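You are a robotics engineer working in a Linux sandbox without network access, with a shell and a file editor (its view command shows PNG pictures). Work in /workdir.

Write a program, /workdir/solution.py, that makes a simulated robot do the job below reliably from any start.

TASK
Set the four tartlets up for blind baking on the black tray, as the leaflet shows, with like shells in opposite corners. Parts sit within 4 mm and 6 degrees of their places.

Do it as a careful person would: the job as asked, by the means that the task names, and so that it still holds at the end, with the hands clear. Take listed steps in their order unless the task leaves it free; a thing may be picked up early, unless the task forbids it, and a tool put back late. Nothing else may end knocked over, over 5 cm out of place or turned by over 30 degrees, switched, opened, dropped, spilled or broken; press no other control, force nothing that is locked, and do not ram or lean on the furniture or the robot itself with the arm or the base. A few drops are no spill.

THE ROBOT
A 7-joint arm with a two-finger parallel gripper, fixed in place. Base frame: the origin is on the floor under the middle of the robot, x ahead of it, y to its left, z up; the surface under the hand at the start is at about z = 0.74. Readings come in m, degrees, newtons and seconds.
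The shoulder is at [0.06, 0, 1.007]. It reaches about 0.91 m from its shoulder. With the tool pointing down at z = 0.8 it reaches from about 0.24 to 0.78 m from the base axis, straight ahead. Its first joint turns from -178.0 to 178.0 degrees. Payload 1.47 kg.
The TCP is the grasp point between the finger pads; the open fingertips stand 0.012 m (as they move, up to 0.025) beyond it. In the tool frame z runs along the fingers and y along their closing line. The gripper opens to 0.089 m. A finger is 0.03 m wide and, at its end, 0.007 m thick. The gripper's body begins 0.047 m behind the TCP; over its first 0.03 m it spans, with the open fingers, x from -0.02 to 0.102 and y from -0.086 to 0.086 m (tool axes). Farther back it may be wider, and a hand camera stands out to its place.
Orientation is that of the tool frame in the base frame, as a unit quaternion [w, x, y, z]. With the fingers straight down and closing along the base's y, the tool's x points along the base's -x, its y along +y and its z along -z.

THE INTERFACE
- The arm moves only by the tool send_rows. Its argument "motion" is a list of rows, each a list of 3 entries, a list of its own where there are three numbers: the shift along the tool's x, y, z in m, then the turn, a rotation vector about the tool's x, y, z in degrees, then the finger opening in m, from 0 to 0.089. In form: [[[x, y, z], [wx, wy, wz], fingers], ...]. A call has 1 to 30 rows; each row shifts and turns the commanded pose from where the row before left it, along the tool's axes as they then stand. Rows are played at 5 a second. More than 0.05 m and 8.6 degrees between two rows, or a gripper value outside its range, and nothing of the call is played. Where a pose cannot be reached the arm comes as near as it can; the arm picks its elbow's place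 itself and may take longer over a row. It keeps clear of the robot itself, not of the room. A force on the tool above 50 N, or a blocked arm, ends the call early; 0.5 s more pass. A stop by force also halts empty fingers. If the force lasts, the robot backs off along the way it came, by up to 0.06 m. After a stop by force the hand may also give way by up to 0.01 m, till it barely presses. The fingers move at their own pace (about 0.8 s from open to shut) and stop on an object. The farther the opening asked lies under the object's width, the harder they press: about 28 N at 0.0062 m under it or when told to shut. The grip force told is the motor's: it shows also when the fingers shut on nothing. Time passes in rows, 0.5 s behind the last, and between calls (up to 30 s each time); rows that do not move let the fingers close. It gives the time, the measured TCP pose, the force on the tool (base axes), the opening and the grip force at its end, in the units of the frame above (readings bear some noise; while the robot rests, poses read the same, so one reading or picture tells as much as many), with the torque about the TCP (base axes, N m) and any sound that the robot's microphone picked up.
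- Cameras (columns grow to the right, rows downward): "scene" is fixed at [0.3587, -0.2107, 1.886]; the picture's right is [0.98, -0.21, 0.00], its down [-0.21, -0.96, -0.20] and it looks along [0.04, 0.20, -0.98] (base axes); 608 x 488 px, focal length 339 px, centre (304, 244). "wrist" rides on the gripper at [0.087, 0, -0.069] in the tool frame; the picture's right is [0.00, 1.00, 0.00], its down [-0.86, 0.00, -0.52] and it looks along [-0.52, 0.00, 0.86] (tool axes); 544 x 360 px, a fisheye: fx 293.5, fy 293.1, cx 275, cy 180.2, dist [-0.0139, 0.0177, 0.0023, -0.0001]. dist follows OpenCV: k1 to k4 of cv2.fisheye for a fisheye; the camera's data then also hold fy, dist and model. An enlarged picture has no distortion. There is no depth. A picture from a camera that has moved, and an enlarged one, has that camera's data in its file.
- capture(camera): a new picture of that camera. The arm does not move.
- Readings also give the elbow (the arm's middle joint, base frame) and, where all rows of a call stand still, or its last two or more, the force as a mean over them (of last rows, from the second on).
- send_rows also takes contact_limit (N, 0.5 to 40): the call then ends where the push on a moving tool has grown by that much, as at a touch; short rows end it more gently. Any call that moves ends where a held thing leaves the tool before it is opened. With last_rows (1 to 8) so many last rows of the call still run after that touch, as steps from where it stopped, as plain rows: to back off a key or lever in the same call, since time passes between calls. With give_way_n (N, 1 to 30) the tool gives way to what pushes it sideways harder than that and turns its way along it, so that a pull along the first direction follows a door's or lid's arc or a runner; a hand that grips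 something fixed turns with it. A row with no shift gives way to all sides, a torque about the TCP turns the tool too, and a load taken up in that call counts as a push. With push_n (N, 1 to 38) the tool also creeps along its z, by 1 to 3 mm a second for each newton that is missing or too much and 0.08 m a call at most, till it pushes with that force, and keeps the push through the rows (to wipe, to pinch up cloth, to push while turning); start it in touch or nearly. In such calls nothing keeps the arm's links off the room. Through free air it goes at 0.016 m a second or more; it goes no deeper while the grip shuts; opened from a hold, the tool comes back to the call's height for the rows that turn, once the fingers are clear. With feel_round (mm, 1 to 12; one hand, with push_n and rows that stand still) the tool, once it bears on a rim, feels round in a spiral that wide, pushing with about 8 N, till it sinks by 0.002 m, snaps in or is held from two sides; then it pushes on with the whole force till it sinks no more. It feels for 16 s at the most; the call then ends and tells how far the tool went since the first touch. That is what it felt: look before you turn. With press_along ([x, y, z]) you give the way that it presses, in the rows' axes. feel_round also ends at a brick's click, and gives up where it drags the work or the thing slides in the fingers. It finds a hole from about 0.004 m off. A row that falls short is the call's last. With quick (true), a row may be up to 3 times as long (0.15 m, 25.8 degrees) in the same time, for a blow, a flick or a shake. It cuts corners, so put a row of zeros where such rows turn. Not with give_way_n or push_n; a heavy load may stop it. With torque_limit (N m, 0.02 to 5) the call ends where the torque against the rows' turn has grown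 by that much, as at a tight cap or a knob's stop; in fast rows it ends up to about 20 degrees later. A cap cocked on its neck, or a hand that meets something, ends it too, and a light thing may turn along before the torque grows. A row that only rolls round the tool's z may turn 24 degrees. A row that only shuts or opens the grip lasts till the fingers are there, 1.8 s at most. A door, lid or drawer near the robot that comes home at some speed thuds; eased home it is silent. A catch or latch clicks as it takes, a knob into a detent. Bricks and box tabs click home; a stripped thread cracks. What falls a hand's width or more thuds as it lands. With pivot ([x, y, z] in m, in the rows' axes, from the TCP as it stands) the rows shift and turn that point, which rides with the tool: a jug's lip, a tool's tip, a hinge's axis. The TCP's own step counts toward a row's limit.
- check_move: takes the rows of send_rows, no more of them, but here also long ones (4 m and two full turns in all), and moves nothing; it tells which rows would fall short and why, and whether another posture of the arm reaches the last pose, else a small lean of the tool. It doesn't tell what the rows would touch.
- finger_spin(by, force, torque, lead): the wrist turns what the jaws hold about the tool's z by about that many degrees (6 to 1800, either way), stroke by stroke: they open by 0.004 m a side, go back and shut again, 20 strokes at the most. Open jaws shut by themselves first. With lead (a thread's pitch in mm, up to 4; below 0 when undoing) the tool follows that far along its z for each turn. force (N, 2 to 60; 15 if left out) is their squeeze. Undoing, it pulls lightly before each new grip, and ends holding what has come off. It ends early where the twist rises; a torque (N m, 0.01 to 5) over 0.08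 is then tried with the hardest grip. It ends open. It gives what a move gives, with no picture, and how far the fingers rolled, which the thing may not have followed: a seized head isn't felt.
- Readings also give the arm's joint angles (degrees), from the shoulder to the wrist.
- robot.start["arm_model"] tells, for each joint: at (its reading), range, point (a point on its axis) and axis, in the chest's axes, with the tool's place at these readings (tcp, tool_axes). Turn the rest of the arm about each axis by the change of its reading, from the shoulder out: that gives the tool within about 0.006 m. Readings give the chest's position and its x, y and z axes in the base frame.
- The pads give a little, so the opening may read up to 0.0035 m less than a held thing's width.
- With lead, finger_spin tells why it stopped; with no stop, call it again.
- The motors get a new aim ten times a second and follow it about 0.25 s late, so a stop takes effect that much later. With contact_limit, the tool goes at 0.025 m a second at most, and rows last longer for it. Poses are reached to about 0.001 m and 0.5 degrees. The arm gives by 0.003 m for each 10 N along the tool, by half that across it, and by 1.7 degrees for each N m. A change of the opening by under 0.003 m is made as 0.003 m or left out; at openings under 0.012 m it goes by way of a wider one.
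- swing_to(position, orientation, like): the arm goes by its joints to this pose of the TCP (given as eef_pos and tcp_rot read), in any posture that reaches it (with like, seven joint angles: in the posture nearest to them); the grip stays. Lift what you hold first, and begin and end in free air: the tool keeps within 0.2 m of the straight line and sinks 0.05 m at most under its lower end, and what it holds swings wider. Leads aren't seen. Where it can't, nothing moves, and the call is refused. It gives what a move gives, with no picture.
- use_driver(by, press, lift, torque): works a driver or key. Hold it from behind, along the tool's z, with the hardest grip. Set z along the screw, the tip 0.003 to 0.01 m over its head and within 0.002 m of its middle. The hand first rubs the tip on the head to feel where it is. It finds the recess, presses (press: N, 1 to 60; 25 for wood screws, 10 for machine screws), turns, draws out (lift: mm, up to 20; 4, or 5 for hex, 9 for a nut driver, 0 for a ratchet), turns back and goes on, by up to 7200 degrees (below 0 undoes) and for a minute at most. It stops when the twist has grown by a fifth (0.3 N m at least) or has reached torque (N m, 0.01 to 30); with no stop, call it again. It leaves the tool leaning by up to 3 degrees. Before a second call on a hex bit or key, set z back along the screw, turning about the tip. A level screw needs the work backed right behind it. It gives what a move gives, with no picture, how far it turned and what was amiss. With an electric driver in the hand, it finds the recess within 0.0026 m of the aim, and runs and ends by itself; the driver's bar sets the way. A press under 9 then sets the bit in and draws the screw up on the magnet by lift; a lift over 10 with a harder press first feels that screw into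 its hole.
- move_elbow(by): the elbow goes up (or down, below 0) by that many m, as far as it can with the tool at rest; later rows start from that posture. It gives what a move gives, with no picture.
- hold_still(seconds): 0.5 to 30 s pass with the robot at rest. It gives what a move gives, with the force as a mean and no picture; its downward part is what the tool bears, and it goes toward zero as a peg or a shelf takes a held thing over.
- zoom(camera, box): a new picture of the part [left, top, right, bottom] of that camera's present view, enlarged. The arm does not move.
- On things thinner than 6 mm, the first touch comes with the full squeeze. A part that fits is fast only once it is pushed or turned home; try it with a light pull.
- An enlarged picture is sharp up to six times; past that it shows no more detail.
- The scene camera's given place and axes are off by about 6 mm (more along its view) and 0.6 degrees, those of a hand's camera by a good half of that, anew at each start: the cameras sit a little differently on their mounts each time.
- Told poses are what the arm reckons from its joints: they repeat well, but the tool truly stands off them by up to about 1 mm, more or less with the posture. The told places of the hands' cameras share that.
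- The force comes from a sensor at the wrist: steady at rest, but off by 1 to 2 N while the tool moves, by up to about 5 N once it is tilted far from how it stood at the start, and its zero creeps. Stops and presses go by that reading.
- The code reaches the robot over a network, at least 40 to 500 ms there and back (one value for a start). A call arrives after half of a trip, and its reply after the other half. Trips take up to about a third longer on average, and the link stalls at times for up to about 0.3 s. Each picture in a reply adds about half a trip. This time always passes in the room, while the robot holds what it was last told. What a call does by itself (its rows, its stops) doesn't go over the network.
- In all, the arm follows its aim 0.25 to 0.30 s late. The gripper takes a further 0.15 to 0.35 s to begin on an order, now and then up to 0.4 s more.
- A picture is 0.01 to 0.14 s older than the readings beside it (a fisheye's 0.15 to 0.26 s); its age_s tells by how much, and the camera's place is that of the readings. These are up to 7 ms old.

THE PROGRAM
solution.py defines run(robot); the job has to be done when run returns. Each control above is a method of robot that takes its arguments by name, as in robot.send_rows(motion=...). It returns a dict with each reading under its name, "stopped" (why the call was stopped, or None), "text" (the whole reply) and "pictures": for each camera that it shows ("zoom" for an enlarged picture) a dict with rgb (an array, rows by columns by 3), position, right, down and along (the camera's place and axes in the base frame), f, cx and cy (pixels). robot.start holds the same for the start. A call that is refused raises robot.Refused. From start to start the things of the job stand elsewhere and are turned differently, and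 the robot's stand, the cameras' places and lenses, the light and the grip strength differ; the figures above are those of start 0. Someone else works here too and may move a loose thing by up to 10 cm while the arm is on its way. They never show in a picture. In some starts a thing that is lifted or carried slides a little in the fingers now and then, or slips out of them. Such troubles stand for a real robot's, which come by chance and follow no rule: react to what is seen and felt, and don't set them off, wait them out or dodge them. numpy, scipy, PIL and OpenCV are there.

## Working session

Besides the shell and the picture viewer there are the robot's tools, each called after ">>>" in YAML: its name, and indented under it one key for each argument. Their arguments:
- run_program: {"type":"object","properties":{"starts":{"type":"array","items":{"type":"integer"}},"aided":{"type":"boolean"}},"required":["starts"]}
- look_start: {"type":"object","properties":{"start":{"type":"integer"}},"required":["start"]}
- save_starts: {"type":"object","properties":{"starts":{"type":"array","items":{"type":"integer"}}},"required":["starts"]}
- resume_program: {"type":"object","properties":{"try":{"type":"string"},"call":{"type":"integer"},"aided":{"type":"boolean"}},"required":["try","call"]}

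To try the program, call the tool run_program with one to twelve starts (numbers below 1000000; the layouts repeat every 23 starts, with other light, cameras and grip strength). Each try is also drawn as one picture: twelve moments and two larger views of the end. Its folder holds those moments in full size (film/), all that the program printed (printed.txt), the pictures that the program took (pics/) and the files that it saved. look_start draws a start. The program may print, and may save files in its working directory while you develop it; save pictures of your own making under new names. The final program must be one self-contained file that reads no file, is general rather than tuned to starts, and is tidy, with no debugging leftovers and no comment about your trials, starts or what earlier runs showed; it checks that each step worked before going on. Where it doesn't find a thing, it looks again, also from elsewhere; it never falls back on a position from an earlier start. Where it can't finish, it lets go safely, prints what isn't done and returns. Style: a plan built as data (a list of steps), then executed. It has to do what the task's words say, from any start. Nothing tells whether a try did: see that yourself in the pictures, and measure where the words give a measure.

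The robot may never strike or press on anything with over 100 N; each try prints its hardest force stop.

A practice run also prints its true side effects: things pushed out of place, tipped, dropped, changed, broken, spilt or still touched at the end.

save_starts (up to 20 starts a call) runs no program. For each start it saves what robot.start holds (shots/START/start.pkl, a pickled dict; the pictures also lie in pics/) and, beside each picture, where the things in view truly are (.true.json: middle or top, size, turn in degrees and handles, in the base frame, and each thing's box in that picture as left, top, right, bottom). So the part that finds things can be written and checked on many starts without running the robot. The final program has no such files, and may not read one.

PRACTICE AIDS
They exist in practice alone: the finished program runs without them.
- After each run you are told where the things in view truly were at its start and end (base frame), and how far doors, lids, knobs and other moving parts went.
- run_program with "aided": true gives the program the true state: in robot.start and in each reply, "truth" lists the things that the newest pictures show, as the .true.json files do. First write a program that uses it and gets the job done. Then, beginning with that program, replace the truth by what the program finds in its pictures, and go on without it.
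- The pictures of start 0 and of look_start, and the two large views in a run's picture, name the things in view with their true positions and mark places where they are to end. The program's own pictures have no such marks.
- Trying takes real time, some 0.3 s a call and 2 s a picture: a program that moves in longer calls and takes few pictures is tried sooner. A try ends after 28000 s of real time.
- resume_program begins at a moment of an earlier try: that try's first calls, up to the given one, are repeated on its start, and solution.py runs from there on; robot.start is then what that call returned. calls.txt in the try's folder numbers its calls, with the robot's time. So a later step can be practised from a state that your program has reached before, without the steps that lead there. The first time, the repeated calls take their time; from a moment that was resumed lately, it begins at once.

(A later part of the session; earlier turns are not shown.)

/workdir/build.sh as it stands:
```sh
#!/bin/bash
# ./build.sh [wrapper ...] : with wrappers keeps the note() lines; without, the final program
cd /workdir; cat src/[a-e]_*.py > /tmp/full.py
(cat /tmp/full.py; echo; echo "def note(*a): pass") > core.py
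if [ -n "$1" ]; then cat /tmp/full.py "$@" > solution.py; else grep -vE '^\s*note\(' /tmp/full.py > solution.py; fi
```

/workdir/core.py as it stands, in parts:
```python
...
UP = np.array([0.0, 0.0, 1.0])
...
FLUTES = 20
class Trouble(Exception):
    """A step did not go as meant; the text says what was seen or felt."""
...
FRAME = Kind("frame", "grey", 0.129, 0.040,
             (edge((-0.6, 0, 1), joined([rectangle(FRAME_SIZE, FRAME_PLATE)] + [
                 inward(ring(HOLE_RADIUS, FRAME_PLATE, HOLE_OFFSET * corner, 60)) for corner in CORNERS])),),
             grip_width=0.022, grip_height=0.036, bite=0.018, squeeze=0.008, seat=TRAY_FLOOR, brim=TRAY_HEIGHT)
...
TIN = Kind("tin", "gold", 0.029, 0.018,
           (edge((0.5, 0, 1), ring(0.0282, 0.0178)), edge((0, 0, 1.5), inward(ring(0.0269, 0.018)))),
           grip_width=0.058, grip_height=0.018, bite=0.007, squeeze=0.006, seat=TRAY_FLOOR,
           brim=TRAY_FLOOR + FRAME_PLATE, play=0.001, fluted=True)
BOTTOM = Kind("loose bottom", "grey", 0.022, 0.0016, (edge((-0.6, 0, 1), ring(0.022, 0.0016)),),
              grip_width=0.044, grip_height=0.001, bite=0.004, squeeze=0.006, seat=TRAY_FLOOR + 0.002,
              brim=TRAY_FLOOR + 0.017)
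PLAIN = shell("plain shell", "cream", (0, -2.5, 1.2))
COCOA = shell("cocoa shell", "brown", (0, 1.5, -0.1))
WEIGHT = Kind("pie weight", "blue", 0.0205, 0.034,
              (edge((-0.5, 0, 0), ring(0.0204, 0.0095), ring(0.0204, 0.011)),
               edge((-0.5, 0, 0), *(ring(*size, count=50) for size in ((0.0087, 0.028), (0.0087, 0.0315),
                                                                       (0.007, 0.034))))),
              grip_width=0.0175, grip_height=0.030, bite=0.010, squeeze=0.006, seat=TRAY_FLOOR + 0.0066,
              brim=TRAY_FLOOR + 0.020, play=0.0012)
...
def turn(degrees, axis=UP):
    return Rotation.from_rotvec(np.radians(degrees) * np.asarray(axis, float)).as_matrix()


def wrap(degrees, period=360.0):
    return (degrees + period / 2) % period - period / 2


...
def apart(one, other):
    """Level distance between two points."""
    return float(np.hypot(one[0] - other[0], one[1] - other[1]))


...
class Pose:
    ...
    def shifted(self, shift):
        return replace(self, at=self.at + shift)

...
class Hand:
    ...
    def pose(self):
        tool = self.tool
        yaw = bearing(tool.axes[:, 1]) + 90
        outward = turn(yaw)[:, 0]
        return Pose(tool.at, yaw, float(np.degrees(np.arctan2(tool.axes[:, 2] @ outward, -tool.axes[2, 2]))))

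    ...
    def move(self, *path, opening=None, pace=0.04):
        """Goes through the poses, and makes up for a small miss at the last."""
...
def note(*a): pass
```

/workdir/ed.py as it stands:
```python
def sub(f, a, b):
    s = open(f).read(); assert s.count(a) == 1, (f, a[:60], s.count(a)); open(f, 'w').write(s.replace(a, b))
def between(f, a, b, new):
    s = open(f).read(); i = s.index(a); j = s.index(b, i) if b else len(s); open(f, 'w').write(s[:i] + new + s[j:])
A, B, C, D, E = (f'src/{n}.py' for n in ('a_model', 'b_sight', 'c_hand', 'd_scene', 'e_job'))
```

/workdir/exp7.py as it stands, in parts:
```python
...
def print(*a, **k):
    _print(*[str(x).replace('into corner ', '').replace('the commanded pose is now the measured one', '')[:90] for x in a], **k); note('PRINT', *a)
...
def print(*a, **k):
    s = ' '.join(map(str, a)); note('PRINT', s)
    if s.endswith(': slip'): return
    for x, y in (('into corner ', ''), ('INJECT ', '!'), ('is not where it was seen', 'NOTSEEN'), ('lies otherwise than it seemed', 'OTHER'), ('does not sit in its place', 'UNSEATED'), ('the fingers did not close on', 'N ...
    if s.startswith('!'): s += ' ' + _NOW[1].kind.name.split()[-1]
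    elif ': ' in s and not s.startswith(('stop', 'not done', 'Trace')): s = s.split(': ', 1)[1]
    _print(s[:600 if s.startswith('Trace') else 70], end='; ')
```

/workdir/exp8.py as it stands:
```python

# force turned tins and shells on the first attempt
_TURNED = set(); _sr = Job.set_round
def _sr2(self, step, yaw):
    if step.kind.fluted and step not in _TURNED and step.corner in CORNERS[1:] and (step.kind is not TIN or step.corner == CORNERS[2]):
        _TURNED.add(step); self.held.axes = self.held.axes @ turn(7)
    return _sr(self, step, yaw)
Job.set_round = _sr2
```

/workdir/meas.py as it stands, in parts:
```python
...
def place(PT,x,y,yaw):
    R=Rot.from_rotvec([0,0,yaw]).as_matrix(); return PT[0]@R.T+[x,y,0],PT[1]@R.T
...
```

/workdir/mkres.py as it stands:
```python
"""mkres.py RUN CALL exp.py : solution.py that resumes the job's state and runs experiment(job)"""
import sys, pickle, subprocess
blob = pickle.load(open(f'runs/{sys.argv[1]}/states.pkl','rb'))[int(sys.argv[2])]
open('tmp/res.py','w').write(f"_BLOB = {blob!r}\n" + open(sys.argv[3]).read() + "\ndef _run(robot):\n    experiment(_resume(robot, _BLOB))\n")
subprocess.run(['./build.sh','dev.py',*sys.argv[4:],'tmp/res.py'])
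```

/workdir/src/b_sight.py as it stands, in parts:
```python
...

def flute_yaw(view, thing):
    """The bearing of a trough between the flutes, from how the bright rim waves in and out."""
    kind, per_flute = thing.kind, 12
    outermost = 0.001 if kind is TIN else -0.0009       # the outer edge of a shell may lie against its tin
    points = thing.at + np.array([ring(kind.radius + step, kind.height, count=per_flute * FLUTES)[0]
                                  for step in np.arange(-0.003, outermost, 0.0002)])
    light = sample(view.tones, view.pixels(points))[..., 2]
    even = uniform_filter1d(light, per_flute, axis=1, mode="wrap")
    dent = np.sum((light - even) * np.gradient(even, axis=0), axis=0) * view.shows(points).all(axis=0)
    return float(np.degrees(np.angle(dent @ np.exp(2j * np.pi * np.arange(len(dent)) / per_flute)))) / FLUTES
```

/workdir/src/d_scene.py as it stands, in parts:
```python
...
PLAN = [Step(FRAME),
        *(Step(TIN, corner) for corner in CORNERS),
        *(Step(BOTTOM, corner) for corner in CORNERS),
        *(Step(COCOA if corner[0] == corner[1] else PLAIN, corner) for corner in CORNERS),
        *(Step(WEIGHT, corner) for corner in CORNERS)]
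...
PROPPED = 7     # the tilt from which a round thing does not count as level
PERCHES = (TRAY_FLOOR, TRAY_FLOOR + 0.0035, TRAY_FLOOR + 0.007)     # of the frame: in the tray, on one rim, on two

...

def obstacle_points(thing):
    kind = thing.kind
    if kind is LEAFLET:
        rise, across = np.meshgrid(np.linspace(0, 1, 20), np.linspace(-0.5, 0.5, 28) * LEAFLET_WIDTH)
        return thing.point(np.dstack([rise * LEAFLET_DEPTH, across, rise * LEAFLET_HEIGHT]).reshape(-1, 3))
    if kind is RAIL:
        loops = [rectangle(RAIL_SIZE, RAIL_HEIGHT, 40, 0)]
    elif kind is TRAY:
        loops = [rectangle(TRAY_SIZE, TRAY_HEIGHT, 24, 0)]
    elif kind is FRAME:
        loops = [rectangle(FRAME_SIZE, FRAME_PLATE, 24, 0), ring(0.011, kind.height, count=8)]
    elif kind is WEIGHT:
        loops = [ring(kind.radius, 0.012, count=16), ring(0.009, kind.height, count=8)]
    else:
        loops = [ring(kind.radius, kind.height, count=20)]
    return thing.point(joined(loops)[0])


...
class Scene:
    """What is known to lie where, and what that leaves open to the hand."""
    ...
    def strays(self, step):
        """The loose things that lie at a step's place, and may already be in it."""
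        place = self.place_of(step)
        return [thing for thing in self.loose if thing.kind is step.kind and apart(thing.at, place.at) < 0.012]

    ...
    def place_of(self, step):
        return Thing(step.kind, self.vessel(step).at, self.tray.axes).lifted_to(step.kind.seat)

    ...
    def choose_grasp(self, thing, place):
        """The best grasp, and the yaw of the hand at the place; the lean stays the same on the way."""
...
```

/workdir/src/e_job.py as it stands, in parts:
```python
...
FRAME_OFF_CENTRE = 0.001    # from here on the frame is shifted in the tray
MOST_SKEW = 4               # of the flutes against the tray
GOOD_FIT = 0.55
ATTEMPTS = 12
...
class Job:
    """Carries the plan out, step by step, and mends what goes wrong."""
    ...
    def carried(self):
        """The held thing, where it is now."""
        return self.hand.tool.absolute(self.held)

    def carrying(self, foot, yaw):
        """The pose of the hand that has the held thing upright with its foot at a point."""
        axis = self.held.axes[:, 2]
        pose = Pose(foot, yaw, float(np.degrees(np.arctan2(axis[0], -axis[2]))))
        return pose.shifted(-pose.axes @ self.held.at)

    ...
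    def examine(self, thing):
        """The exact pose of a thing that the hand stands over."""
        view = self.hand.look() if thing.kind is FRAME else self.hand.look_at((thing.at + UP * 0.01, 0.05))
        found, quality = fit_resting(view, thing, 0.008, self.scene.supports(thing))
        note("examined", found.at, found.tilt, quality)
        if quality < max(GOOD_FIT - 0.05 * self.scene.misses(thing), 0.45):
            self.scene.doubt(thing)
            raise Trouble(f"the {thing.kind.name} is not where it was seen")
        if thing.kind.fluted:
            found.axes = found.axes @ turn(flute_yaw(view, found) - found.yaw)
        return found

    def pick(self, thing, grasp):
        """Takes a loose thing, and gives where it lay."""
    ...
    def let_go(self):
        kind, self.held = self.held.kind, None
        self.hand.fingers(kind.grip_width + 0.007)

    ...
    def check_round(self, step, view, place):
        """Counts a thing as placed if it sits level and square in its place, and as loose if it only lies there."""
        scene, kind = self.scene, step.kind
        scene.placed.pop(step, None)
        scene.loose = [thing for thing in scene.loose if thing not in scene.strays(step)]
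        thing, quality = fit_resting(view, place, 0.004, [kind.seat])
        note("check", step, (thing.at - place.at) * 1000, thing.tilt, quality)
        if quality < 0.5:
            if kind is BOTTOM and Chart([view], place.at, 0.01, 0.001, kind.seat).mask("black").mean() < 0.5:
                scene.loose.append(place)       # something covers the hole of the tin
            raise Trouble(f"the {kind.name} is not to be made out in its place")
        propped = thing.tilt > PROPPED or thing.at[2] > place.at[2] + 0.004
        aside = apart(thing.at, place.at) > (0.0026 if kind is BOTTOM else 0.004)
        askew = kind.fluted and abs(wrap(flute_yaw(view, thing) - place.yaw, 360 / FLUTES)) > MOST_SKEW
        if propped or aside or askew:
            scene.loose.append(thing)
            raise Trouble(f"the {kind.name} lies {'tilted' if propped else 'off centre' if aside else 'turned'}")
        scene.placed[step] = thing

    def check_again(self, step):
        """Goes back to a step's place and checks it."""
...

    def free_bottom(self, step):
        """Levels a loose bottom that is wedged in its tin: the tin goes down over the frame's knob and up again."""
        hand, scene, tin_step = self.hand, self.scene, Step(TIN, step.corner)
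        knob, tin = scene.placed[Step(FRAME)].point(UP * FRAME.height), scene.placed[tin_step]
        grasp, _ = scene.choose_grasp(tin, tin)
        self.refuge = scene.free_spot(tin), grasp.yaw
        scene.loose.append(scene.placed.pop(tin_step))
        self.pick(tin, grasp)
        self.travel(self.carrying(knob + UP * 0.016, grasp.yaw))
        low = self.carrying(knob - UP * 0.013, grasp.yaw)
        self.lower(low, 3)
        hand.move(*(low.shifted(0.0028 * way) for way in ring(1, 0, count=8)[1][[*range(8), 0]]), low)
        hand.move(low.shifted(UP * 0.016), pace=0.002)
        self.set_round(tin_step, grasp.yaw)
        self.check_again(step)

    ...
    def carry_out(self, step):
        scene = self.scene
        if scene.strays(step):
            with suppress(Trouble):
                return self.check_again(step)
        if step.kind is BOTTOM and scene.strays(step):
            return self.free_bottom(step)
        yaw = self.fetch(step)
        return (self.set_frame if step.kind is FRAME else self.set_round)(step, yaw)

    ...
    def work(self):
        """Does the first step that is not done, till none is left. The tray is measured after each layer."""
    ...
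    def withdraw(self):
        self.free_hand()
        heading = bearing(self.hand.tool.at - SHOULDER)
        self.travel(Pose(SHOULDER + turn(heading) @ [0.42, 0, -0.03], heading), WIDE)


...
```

```bash
cd /workdir && PYTHONPATH=. python - <<'E'
from ed import *
sub(B,'''def flute_yaw(view, thing):
    """The bearing of a trough between the flutes, from how the bright rim waves in and out."""
    kind, per_flute = thing.kind, 12
''','''def fit_flutes(view, thing):
    """The thing with its yaw along a trough between its flutes, if it has any, from how its rim waves in and out."""
    kind, per_flute = thing.kind, 12
    if not kind.fluted:
        return thing
''')
sub(B,'''    return float(np.degrees(np.angle(dent @ np.exp(2j * np.pi * np.arange(len(dent)) / per_flute)))) / FLUTES
''','''    yaw = np.degrees(np.angle(dent @ np.exp(2j * np.pi * np.arange(len(dent)) / per_flute))) / FLUTES
    return replace(thing, axes=thing.axes @ turn(yaw - thing.yaw))
''')
sub(E,'''        if thing.kind.fluted:
            found.axes = found.axes @ turn(flute_yaw(view, found) - found.yaw)
        return found
''','''        return fit_flutes(view, found)
''')
sub(E,'''MOST_SKEW = 4               # of the flutes against the tray
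''','')
sub(D,'''PERCHES = (''','''MOST_SKEW = 4   # of the flutes against the tray
PERCHES = (''')
sub(D,'''def obstacle_points(thing):''','''def flaw(thing, place):
    """What is wrong with how a round thing lies at its place, if anything."""
    if thing.tilt > PROPPED or thing.at[2] > place.at[2] + 0.004:
        return "tilted"
    if apart(thing.at, place.at) > (0.0026 if thing.kind is BOTTOM else 0.004):
        return "off centre"
    if thing.kind.fluted and abs(wrap(thing.yaw - place.yaw, 360 / FLUTES)) > MOST_SKEW:
        return "turned"
    return None


def obstacle_points(thing):''')
sub(E,'''        propped = thing.tilt > PROPPED or thing.at[2] > place.at[2] + 0.004
        aside = apart(thing.at, place.at) > (0.0026 if kind is BOTTOM else 0.004)
        askew = kind.fluted and abs(wrap(flute_yaw(view, thing) - place.yaw, 360 / FLUTES)) > MOST_SKEW
        if propped or aside or askew:
            scene.loose.append(thing)
            raise Trouble(f"the {kind.name} lies {'tilted' if propped else 'off centre' if aside else 'turned'}")
''','''        thing = fit_flutes(view, thing)
        if flaw(thing, place):
            scene.loose.append(thing)
            raise Trouble(f"the {kind.name} lies {flaw(thing, place)}")
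''')
sub(E,'''    def free_bottom(self, step):''','''    def square_up(self, step, thing):
        """Turns a fluted thing where it sits, so that it need not be lifted out."""
        hand, scene = self.hand, self.scene
        found = self.pick(thing, scene.choose_grasp(thing, thing)[0])
        yaw = hand.pose.yaw + wrap(scene.tray.yaw - found.yaw, 360 / FLUTES)
        hand.move(self.carrying(self.carried.at + UP * 0.001, yaw))
        self.let_go()
        hand.move(hand.pose.shifted(UP * 0.035))
        self.check_again(step)

    def free_bottom(self, step):''')
sub(E,'''        if step.kind is BOTTOM and scene.strays(step):
            return self.free_bottom(step)
''','''        for thing in scene.strays(step):
            if step.kind is BOTTOM:
                return self.free_bottom(step)
            if flaw(thing, scene.place_of(step)) == "turned":
                return self.square_up(step, thing)
''')
E
cat > exp10.py <<'E'
del PLAN[13:]
Scene.missing = lambda self, kind: {FRAME: 1, TIN: 4, BOTTOM: 4}.get(kind, 4 if kind is WEIGHT else 2) - sum(t.kind is kind for t in self.parts)
_ex = Job.examine
def _ex2(self, thing):
    try: return _ex(self, thing)
    finally:
        x = min((x for x in _ROBOT.truth if 'shell' in x['name']), key=lambda x: apart(x['centre'], thing.at)); note('TRUTH', x['centre'], x['tilt'])
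Job.examine = _ex2
def experiment(job):
    job.scene.table = np.float32([[.33,-.6],[1,-.6],[1,.7],[.33,.7]])
    job.scene.loose = [t for t in job.scene.loose if t.kind not in (PLAIN, COCOA)]
    try: job.work()
    except Trouble as e: print(e)
    job.withdraw()
E
tail -3 runs/041_start18/calls.txt; python mkres.py 035_start18 176 exp10.py; ls runs/041_start18/pics | tail -3
```

```text
209 411.4 s send_rows
210 414.1 s send_rows
211 414.1 s capture
244_zoom.png
252_wrist.json
252_wrist.png
```

>>> resume_program:
  try: "041_start18"
  call: 211
  aided: true

```text
start 18: the program ran to its end; ended at 1134 s after 371 calls; force stops 0; side effects: none; picture: runs/043_start18/film.png
truly, at the start (base frame, m): baking tray middle [0.579, 0.016, 0.749], turned -93.0 degrees; tin frame middle [0.547, 0.301, 0.76], turned 79.0 degrees; fluted tin middle [0.39, 0.236, 0.749], turned -8.0 degrees; fluted tin middle [0.409, 0.037, 0.749], turned 90.0 degrees; fluted tin middle [0.499, 0.522, 0.749], turned 153.0 degrees; fluted tin middle [0.387, 0.126, 0.749], turned -117.0 degrees; loose bottom middle [0.368, -0.112, 0.755], turned -85.0 degrees; loose bottom middle [0.374, -0.188, 0.755], turned -85.0 degrees; loose bottom middle [0.38, -0.264, 0.755], turned -85.0 degrees; loose bottom middle [0.386, -0.339, 0.755], turned -85.0 degrees; plain tartlet shell middle [0.517, -0.158, 0.749], turned 139.0 degrees; cocoa tartlet shell middle [0.506, -0.247, 0.749], turned -134.0 degrees; cocoa tartlet shell middle [0.575, -0.44, 0.749], turned -20.0 degrees; plain tartlet shell middle [0.611, -0.158, 0.749], turned -22.0 degrees; pie weight middle [0.445, -0.043, 0.757], turned -87.0 degrees; pie weight middle [0.759, -0.395, 0.757], turned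 -73.0 degrees
truly, at the end (base frame, m): baking tray middle [0.579, 0.016, 0.749], turned -93.0 degrees; tin frame middle [0.58, 0.016, 0.764], turned 87.0 degrees; fluted tin middle [0.617, -0.037, 0.753], turned -38.0 degrees; fluted tin middle [0.536, -0.034, 0.753], turned 86.0 degrees; fluted tin middle [0.624, 0.066, 0.753], turned 106.0 degrees; fluted tin middle [0.54, 0.07, 0.753], turned -146.0 degrees; loose bottom middle [0.541, 0.07, 0.747], turned 0.0 degrees; loose bottom middle [0.536, -0.034, 0.747], turned -16.0 degrees; loose bottom middle [0.618, -0.037, 0.747], turned -19.0 degrees; loose bottom middle [0.624, 0.066, 0.747], turned -13.0 degrees; plain tartlet shell middle [0.536, -0.007, 0.771], turned 158.0 degrees; cocoa tartlet shell middle [0.539, 0.07, 0.757], turned -148.0 degrees; cocoa tartlet shell middle [0.539, 0.07, 0.771], turned -171.0 degrees; plain tartlet shell middle [0.592, 0.067, 0.77], turned 4.0 degrees; pie weight middle [0.445, -0.043, 0.757], turned -87.0 degrees; pie weight middle [0.759, -0.395, 0.757], turned -73.0 degrees
cocoa shell into corner (1, 1): the cocoa shell lies otherwise than it seemed
cocoa shell into corner (1, 1): the cocoa shell met something above its place
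cocoa shell into corner (1, 1): the cocoa shell lies otherwise than it seemed
cocoa shell into corner (1, 1): the cocoa shell met something above its place
cocoa shell into corner (1, 1): the cocoa shell met something above its place
cocoa shell into corner (1, 1): the cocoa shell met something above its place
cocoa shell into corner (1, 1): the cocoa shell met something above its place
cocoa shell into corner (1, 1): the cocoa shell is not where it was seen
cocoa shell into corner (1, 1): the cocoa shell met something above its place
cocoa shell into corner (1, 1): the cocoa shell met something above its place
cocoa shell into corner (1, 1): the cocoa shell lies turned
cocoa shell into corner (1, 1): the cocoa shell is not where it was seen
cocoa shell into corner (1, 1) failed 12 times
```

View /workdir/runs/041_start18/pics/252_wrist.png

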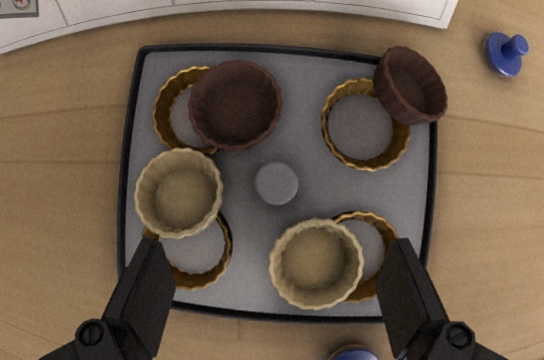

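```bash
cd /workdir && grep -n 'TRUTH\|examined\|TROUBLE\|check \|# grasp' runs/043_start18/trace.txt | cut -c1-120 | awk 'NR<=22 || NR>=88'
```

```text
10:   # grasp cocoa shell 0.0 0 0.0 0.0
20:   # examined [0.622  0.0418 0.7641] 11.0603 0.6917
21:   # TRUTH [0.621, 0.04, 0.771] 0
22:   # TROUBLE the cocoa shell lies otherwise than it seemed
54:   # check tin into corner (1, 1) [0.5919 0.0693 0.    ] 0.0 0.65
60:   # check tin into corner (-1, 1) [ 0.4199 -0.2855  0.    ] 0.0 0.5708
63:   # grasp cocoa shell -10.2601 0 0.0 7.3552
73:   # examined [0.6219 0.0412 0.764 ] 0.0 0.7708
74:   # TRUTH [0.621, 0.04, 0.771] 0
83:   # grasp cocoa shell 0.0 0 -15.0 0.5
88:   # examined [0.5961 0.1897 0.74  ] 0.0 0.9417
89:   # TRUTH [0.597, 0.188, 0.749] 0
100:   # TROUBLE the cocoa shell met something above its place
141:   # check tin into corner (1, 1) [ 2.3967 -0.4795  0.    ] 0.0 0.6
147:   # check tin into corner (-1, 1) [ 0.1551 -0.2044  0.    ] 0.0 0.5708
150:   # grasp cocoa shell 10.0 0 0.0 7.7561
160:   # examined [ 0.6387 -0.058   0.7623] 21.7259 0.9417
161:   # TRUTH [0.64, -0.063, 0.769] 22
162:   # TROUBLE the cocoa shell lies otherwise than it seemed
194:   # check tin into corner (-1, 1) [-0.5695  0.2644  0.    ] 0.0 0.5625
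197:   # grasp cocoa shell 130.4962 0 0.0 11.9263
207:   # examined [ 0.6376 -0.0584  0.7621] 22.1505 0.7792
```

```bash
cd /workdir; ./build.sh dev.py exp8.py; awk 'length>120' src/*.py
```

```text
        points = (SHOULDER + turn(heading) @ [reach, 0, 0] for heading in np.arange(-180, 180, step) for reach in reaches)
```

>>> run_program:
  starts: [20,24,34]

```text
start 20: the program ran to its end; ended at 663 s after 333 calls; force stops 0; side effects: none; picture: runs/044_start20/film.png
truly, at the start (base frame, m): baking tray middle [0.455, -0.356, 0.749], turned 86.0 degrees; tin frame middle [0.713, -0.221, 0.76], turned -35.0 degrees; fluted tin middle [0.522, -0.039, 0.749], turned -145.0 degrees; fluted tin middle [0.477, -0.116, 0.749], turned -131.0 degrees; fluted tin middle [0.764, -0.012, 0.749], turned 130.0 degrees; fluted tin middle [0.374, -0.154, 0.749], turned -139.0 degrees; loose bottom middle [0.172, -0.36, 0.755], turned -132.0 degrees; loose bottom middle [0.12, -0.416, 0.755], turned -132.0 degrees; loose bottom middle [0.069, -0.472, 0.755], turned -132.0 degrees; loose bottom middle [0.018, -0.528, 0.755], turned -132.0 degrees; plain tartlet shell middle [0.216, -0.447, 0.749], turned 107.0 degrees; cocoa tartlet shell middle [0.282, -0.577, 0.749], turned 63.0 degrees; cocoa tartlet shell middle [0.023, -0.704, 0.749], turned 56.0 degrees; plain tartlet shell middle [0.245, -0.256, 0.749], turned -167.0 degrees; pie weight middle [0.304, -0.49, 0.757], turned -16.0 degrees; pie weight middle [0.14, -0.623, 0.757], turned -54.0 degrees
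truly, at the end (base frame, m): baking tray middle [0.455, -0.356, 0.749], turned 86.0 degrees; tin frame middle [0.456, -0.356, 0.764], turned -94.0 degrees; fluted tin middle [0.493, -0.411, 0.753], turned 177.0 degrees; fluted tin middle [0.411, -0.406, 0.753], turned 157.0 degrees; fluted tin middle [0.5, -0.307, 0.753], turned 122.0 degrees; fluted tin middle [0.419, -0.3, 0.753], turned -147.0 degrees; loose bottom middle [0.418, -0.301, 0.747], turned -52.0 degrees; loose bottom middle [0.493, -0.41, 0.747], turned -56.0 degrees; loose bottom middle [0.5, -0.307, 0.747], turned -43.0 degrees; plain tartlet shell middle [0.501, -0.307, 0.756], turned 176.0 degrees; cocoa tartlet shell middle [0.418, -0.301, 0.756], turned 86.0 degrees; cocoa tartlet shell middle [0.494, -0.411, 0.756], turned 104.0 degrees; plain tartlet shell middle [0.411, -0.406, 0.756], turned 176.0 degrees; pie weight middle [0.419, -0.302, 0.768], turned 5.0 degrees; pie weight middle [0.412, -0.406, 0.768], turned -28.0 degrees; pie weight middle [0.502, -0.307, 0.768], turned -111.0 degrees
tin into corner (-1, -1): the tin lies turned
plain shell into corner (-1, 1): the plain shell lies turned
cocoa shell into corner (-1, -1): the cocoa shell lies turned
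plain shell into corner (1, -1): the plain shell lies turned
pie weight into corner (-1, 1): the pie weight is not where it was seen
the four tartlets are set up

start 24: the program ran to its end; ended at 680 s after 299 calls; force stops 0; side effects: none; picture: runs/044_start24/film.png
truly, at the start (base frame, m): baking tray middle [0.571, 0.082, 0.749], turned -90.0 degrees; tin frame middle [0.62, 0.368, 0.76], turned 146.0 degrees; fluted tin middle [0.394, 0.364, 0.749], turned 133.0 degrees; fluted tin middle [0.409, 0.237, 0.749], turned -50.0 degrees; fluted tin middle [0.405, 0.525, 0.749], turned 142.0 degrees; fluted tin middle [0.419, 0.111, 0.749], turned 150.0 degrees; loose bottom middle [0.373, -0.115, 0.755], turned -79.0 degrees; loose bottom middle [0.388, -0.19, 0.755], turned -79.0 degrees; loose bottom middle [0.402, -0.265, 0.755], turned -79.0 degrees; loose bottom middle [0.416, -0.339, 0.755], turned -79.0 degrees; plain tartlet shell middle [0.397, 0.008, 0.749], turned 143.0 degrees; cocoa tartlet shell middle [0.521, -0.188, 0.749], turned 171.0 degrees; cocoa tartlet shell middle [0.496, -0.314, 0.749], turned -99.0 degrees; plain tartlet shell middle [0.633, -0.251, 0.749], turned 85.0 degrees; pie weight middle [0.477, -0.098, 0.757], turned 78.0 degrees; pie weight middle [0.621, -0.135, 0.757], turned 35.0 degrees
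truly, at the end (base frame, m): baking tray middle [0.571, 0.082, 0.749], turned -90.0 degrees; tin frame middle [0.571, 0.082, 0.764], turned 90.0 degrees; fluted tin middle [0.612, 0.031, 0.753], turned 89.0 degrees; fluted tin middle [0.531, 0.029, 0.753], turned -71.0 degrees; fluted tin middle [0.611, 0.134, 0.753], turned 89.0 degrees; fluted tin middle [0.53, 0.134, 0.753], turned 126.0 degrees; plain tartlet shell middle [0.531, 0.029, 0.756], turned 144.0 degrees; cocoa tartlet shell middle [0.529, 0.134, 0.756], turned -163.0 degrees; cocoa tartlet shell middle [0.612, 0.03, 0.756], turned -55.0 degrees; plain tartlet shell middle [0.612, 0.134, 0.756], turned 108.0 degrees; pie weight middle [0.53, 0.134, 0.768], turned 112.0 degrees; pie weight middle [0.531, 0.03, 0.768], turned 49.0 degrees; pie weight middle [0.612, 0.03, 0.768], turned 160.0 degrees; pie weight middle [0.612, 0.134, 0.768], turned 38.0 degrees; wooden rest middle [0.395, -0.228, 0.747], turned -79.0 degrees; leaflet middle [0.843, -0.018, 0.873], turned -81.0 degrees
tin into corner (-1, -1): the tin lies turned
plain shell into corner (-1, 1): the plain shell lies turned
plain shell into corner (1, -1): the plain shell lies turned
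the four tartlets are set up

start 34: the program ran to its end; ended at 1402 s after 614 calls; force stops 0; side effects: tartlet shell2 broken; tartlet shell3 broken; picture: runs/044_start34/film.png
truly, at the start (base frame, m): baking tray middle [0.388, 0.477, 0.749], turned -53.0 degrees; tin frame middle [0.218, 0.662, 0.76], turned -48.0 degrees; fluted tin middle [0.062, 0.588, 0.749], turned 98.0 degrees; fluted tin middle [0.145, 0.477, 0.749], turned -82.0 degrees; fluted tin middle [-0.007, 0.662, 0.749], turned -135.0 degrees; fluted tin middle [0.231, 0.387, 0.749], turned 168.0 degrees; loose bottom middle [0.397, 0.214, 0.755], turned -47.0 degrees; loose bottom middle [0.449, 0.158, 0.755], turned -47.0 degrees; loose bottom middle [0.501, 0.103, 0.755], turned -47.0 degrees; loose bottom middle [0.552, 0.047, 0.755], turned -47.0 degrees; plain tartlet shell middle [0.617, 0.27, 0.749], turned -127.0 degrees; cocoa tartlet shell middle [0.462, 0.282, 0.749], turned -90.0 degrees; cocoa tartlet shell middle [0.691, 0.098, 0.749], turned 16.0 degrees; plain tartlet shell middle [0.585, 0.166, 0.749], turned -9.0 degrees; pie weight middle [0.628, 0.395, 0.757], turned 68.0 degrees; pie weight middle [0.642, 0.017, 0.757], turned -133.0 degrees
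truly, at the end (base frame, m): baking tray middle [0.388, 0.477, 0.749], turned -53.0 degrees; tin frame middle [0.389, 0.477, 0.764], turned -53.0 degrees; fluted tin middle [0.454, 0.461, 0.753], turned 55.0 degrees; fluted tin middle [0.388, 0.41, 0.753], turned -107.0 degrees; fluted tin middle [0.389, 0.543, 0.753], turned -178.0 degrees; fluted tin middle [0.324, 0.493, 0.753], turned 145.0 degrees; loose bottom middle [0.324, 0.493, 0.747], turned 27.0 degrees; loose bottom middle [0.455, 0.461, 0.747], turned 14.0 degrees; plain tartlet shell middle [0.389, 0.543, 0.757], turned -88.0 degrees; cocoa tartlet shell middle [0.325, 0.494, 0.756], turned -88.0 degrees; cocoa tartlet shell middle [0.455, 0.461, 0.757], turned 52.0 degrees; plain tartlet shell middle [0.387, 0.41, 0.756], turned 19.0 degrees; pie weight middle [0.387, 0.41, 0.768], turned 85.0 degrees; pie weight middle [0.324, 0.494, 0.768], turned -73.0 degrees; pie weight middle [0.749, 0.358, 0.757], turned 69.0 degrees; pie weight middle [0.455, 0.462, 0.773], turned 43.0 degrees
tin into corner (1, 1): the tin is not where it was seen
tin into corner (-1, -1): the tin lies turned
plain shell into corner (-1, 1): the plain shell lies turned
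plain shell into corner (-1, 1): the fingers did not close on the plain shell
plain shell into corner (-1, 1): the hand was stopped in row 4: the held thing left the tool; the commanded pose is now the measured one
cocoa shell into corner (-1, -1): the cocoa shell lies turned
cocoa shell into corner (-1, -1): the fingers did not close on the cocoa shell
cocoa shell into corner (-1, -1): the hand was stopped in row 2: the held thing left the tool; the commanded pose is now the measured one
cocoa shell into corner (-1, -1): the cocoa shell lies otherwise than it seemed
plain shell into corner (1, -1): the plain shell lies turned
pie weight into corner (-1, -1): the pie weight lies tilted
pie weight into corner (-1, -1): the pie weight lies tilted
pie weight into corner (-1, -1): the pie weight lies tilted
pie weight into corner (-1, -1): the pie weight lies tilted
pie weight into corner (-1, -1): the pie weight lies tilted
pie weight into corner (-1, -1): the pie weight lies tilted
pie weight into corner (-1, -1): the pie weight lies tilted
pie weight into corner (-1, -1): the pie weight lies tilted
pie weight into corner (-1, -1): the cocoa shell is not where it was seen
pie weight into corner (-1, -1): the pie weight lies tilted
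pie weight into corner (-1, -1): the pie weight lies tilted
pie weight into corner (-1, -1): the pie weight lies tilted
stopping: pie weight into corner (-1, -1) failed 12 times
not done: pie weight into corner (-1, -1); pie weight into corner (1, -1)
```

```bash
cd /workdir && cat > gr.py <<'E'
import sys,re
for run in sys.argv[2:]:
    L=open(f'runs/{run}/trace.txt').read().splitlines()
    for i,l in enumerate(L):
        if 'TROUBLE' in l and 'shell lies turned' in l:
            k=0; on=False
            print('==',run,l.strip())
            for m in L[i+1:i+int(sys.argv[1])]:
                if '# examined' in m: on=True
                if 'STEP' in m and on and 'into' in m and k>6: break
                if on and (re.match(r'\d+ (feel|fingers|move)',m) or 'examined' in m or 'TROUBLE' in m):
                    print(re.sub(r' T\[.*?\]| q\[.*?\]|send_rows','',m)[:150]); k+=1
                    if k>5: break
E
python gr.py 90 044_start34 044_start20 044_start24
```

```text
== 044_start34 # TROUBLE the plain shell lies turned
   # examined [0.3892 0.4107 0.749 ] 0.0 0.7875
204 move  4  t440.5 p[0.3889, 0.4108, 0.8044] F[-0.6, 0.3, 0.4] o0.064 g0.1  
205 feel  10  t443.3 p[0.3886, 0.4112, 0.7844] F[-0.7, 0.4, 0.6] o0.064 g0.1  
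206 fingers  1  t445.8 p[0.3887, 0.4113, 0.7853] F[-1.3, 0.4, 2.8] o0.0491 g1.5  
   # TROUBLE the fingers did not close on the plain shell
207 move  5  t447.1 p[0.3889, 0.4109, 0.8286] F[-0.8, 0.3, 0.8] o0.058 g0.0 stopped in row 4: the held thing left the tool; the commanded pose is now 
== 044_start34 # TROUBLE the cocoa shell lies turned
   # examined [0.4516 0.4573 0.744 ] 0.0 0.6292
243 move  4  t527.4 p[0.4515, 0.4577, 0.8043] F[-0.4, 0.5, 0.8] o0.064 g0.1  
244 feel  10  t530.2 p[0.4517, 0.4567, 0.7852] F[-0.9, 0.3, 0.4] o0.064 g0.2  
245 fingers  1  t532.1 p[0.4523, 0.4572, 0.7857] F[-1.1, -0.8, 4.3] o0.0448 g16.0  
   # TROUBLE the fingers did not close on the cocoa shell
246 move  5  t533.2 p[0.4518, 0.4578, 0.8248] F[-0.8, 0.6, 0.7] o0.0428 g0.0 stopped in row 2: the held thing left the tool; the commanded pose is now
== 044_start34 # TROUBLE the plain shell lies turned
   # examined [0.3899 0.5443 0.749 ] 0.0 0.8292
281 move  4  t606.1 p[0.3906, 0.5442, 0.8044] F[-0.7, 0.3, 0.5] o0.0644 g0.1  
282 feel  10  t608.9 p[0.3901, 0.544, 0.7846] F[-0.8, 0.6, 0.6] o0.0644 g0.2  
283 fingers  1  t610.2 p[0.3901, 0.5441, 0.7849] F[-0.9, 0.5, 1.1] o0.0512 g6.0  
284 move  5  t612.0 p[0.3897, 0.5439, 0.7863] F[-0.9, 0.6, 0.6] o0.0508 g6.7  
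285 fingers  1  t613.3 p[0.3897, 0.5439, 0.7863] F[-1.0, 0.5, 0.6] o0.0588 g0.1  
== 044_start20 # TROUBLE the plain shell lies turned
   # examined [ 0.4116 -0.4064  0.749 ] 0.0 0.8667
201 move  4  t395.1 p[0.4119, -0.4062, 0.804] F[0.0, 0.0, 0.3] o0.0644 g0.1  
202 feel  10  t397.7 p[0.4112, -0.4065, 0.7854] F[-0.1, -0.1, 0.3] o0.0644 g0.0  
203 fingers  1  t399.1 p[0.4111, -0.4065, 0.7855] F[0.1, 0.0, 0.3] o0.0503 g9.1  
204 move  5  t400.7 p[0.4112, -0.4063, 0.7868] F[0.2, 0.1, 0.3] o0.0503 g9.7  
205 fingers  1  t402.5 p[0.4112, -0.4064, 0.7868] F[0.2, -0.1, 0.2] o0.0587 g0.0  
== 044_start20 # TROUBLE the cocoa shell lies turned
   # examined [ 0.4935 -0.4113  0.749 ] 0.0 0.6875
229 move  4  t450.7 p[0.4937, -0.4117, 0.8044] F[0.1, 0.2, 0.1] o0.064 g0.1  
230 feel  10  t453.3 p[0.4929, -0.411, 0.7852] F[0.0, -0.1, 0.2] o0.064 g0.0  
231 fingers  1  t454.7 p[0.4929, -0.411, 0.7852] F[0.2, 0.1, 0.2] o0.0507 g9.7  
232 move  5  t456.3 p[0.4931, -0.411, 0.7861] F[-0.1, 0.2, -0.1] o0.0507 g9.4  
233 fingers  1  t457.5 p[0.4931, -0.4109, 0.7861] F[-0.2, 0.3, 0.1] o0.0593 g0.1  
== 044_start20 # TROUBLE the plain shell lies turned
   # examined [ 0.5015 -0.3071  0.749 ] 0.0 0.8833
257 move  4  t500.1 p[0.5016, -0.3069, 0.8041] F[0.1, 0.1, 0.4] o0.064 g0.1  
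258 feel  10  t502.7 p[0.5011, -0.3071, 0.7848] F[-0.1, 0.1, 0.5] o0.064 g0.1  
259 fingers  1  t503.9 p[0.5012, -0.3071, 0.7849] F[0.1, 0.2, 0.5] o0.0507 g9.3  
260 move  5  t505.5 p[0.5014, -0.307, 0.7861] F[0.0, 0.0, 0.0] o0.0507 g9.6  
261 fingers  1  t506.7 p[0.5015, -0.307, 0.7861] F[-0.2, 0.1, 0.2] o0.0593 g0.1  
== 044_start24 # TROUBLE the plain shell lies turned
   # examined [0.53  0.029 0.749] 0.0 0.8333
196 move  4  t442.7 p[0.5294, 0.0291, 0.8035] F[-0.1, -0.1, 0.2] o0.064 g0.1  
197 feel  10  t445.6 p[0.5303, 0.0288, 0.7851] F[-0.1, -0.1, 0.2] o0.064 g0.1  
198 fingers  1  t447.3 p[0.5304, 0.0288, 0.7852] F[-0.1, -0.1, 0.0] o0.0511 g7.0  
199 move  5  t449.1 p[0.531, 0.0287, 0.7866] F[-0.2, -0.3, 0.3] o0.0511 g7.2  
200 fingers  1  t450.6 p[0.531, 0.0287, 0.7866] F[-0.1, -0.3, 0.3] o0.0588 g0.0  
== 044_start24 # TROUBLE the plain shell lies turned
   # examined [0.612  0.1344 0.749 ] 0.0 0.8292
235 move  4  t527.4 p[0.6115, 0.1339, 0.8037] F[-0.3, 0.1, 0.0] o0.064 g0.0  
236 feel  10  t530.3 p[0.6122, 0.1349, 0.7853] F[0.0, -0.2, -0.2] o0.064 g0.0  
237 fingers  1  t531.8 p[0.6123, 0.1349, 0.7853] F[-0.2, -0.2, -0.2] o0.0503 g6.1  
238 move  4  t533.4 p[0.6124, 0.1346, 0.7854] F[-0.4, -0.4, -0.1] o0.0503 g6.0  
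239 fingers  1  t534.8 p[0.6122, 0.1345, 0.7856] F[-0.2, -0.3, -0.2] o0.0592 g0.1  
```

```bash
cd /workdir && ls && cat build.sh && wc -l src/*.py
```

```text
acc.py
build.sh
c1.py
c2.py
cfg.py
cfg0.py
cfg1.py
cfg2.py
core.py
dev.py
ds.py
ed.py
ends.py
exp1.py
exp10.py
exp2.py
exp3.py
exp4.py
exp5.py
exp6.py
exp7.py
exp8.py
exp9.py
far.py
fe.py
gain.py
gr.py
last.py
layouts.pkl
leaf.py
lib0.py
m1.py
m2.py
m3.py
meas.py
mkres.py
mont.py
pics
runs
shots
show.py
slides.py
solution.py
src
start0
t1.py
t10.py
t11.py
t12.py
t13.py
t14.py
t15.py
t16.py
t17.py
t18.py
t19.py
t2.py
t20.py
t21.py
t22.py
t23.py
t24.py
t3.py
t4.py
t5.py
t6.py
t7.py
t8.py
t9.py
tab.py
tab2.py
tbias.py
tmp
tops.py
tr.py
trayfit.py
trayfit2.py
#!/bin/bash
# ./build.sh [wrapper ...] : with wrappers keeps the note() lines; without, the final program
cd /workdir; cat src/[a-e]_*.py > /tmp/full.py
(cat /tmp/full.py; echo; echo "def note(*a): pass") > core.py
if [ -n "$1" ]; then cat /tmp/full.py "$@" > solution.py; else grep -vE '^\s*note\(' /tmp/full.py > solution.py; fi
  193 src/a_model.py
  326 src/b_sight.py
  200 src/c_hand.py
  257 src/d_scene.py
  496 src/e_job.py
 1472 total
```

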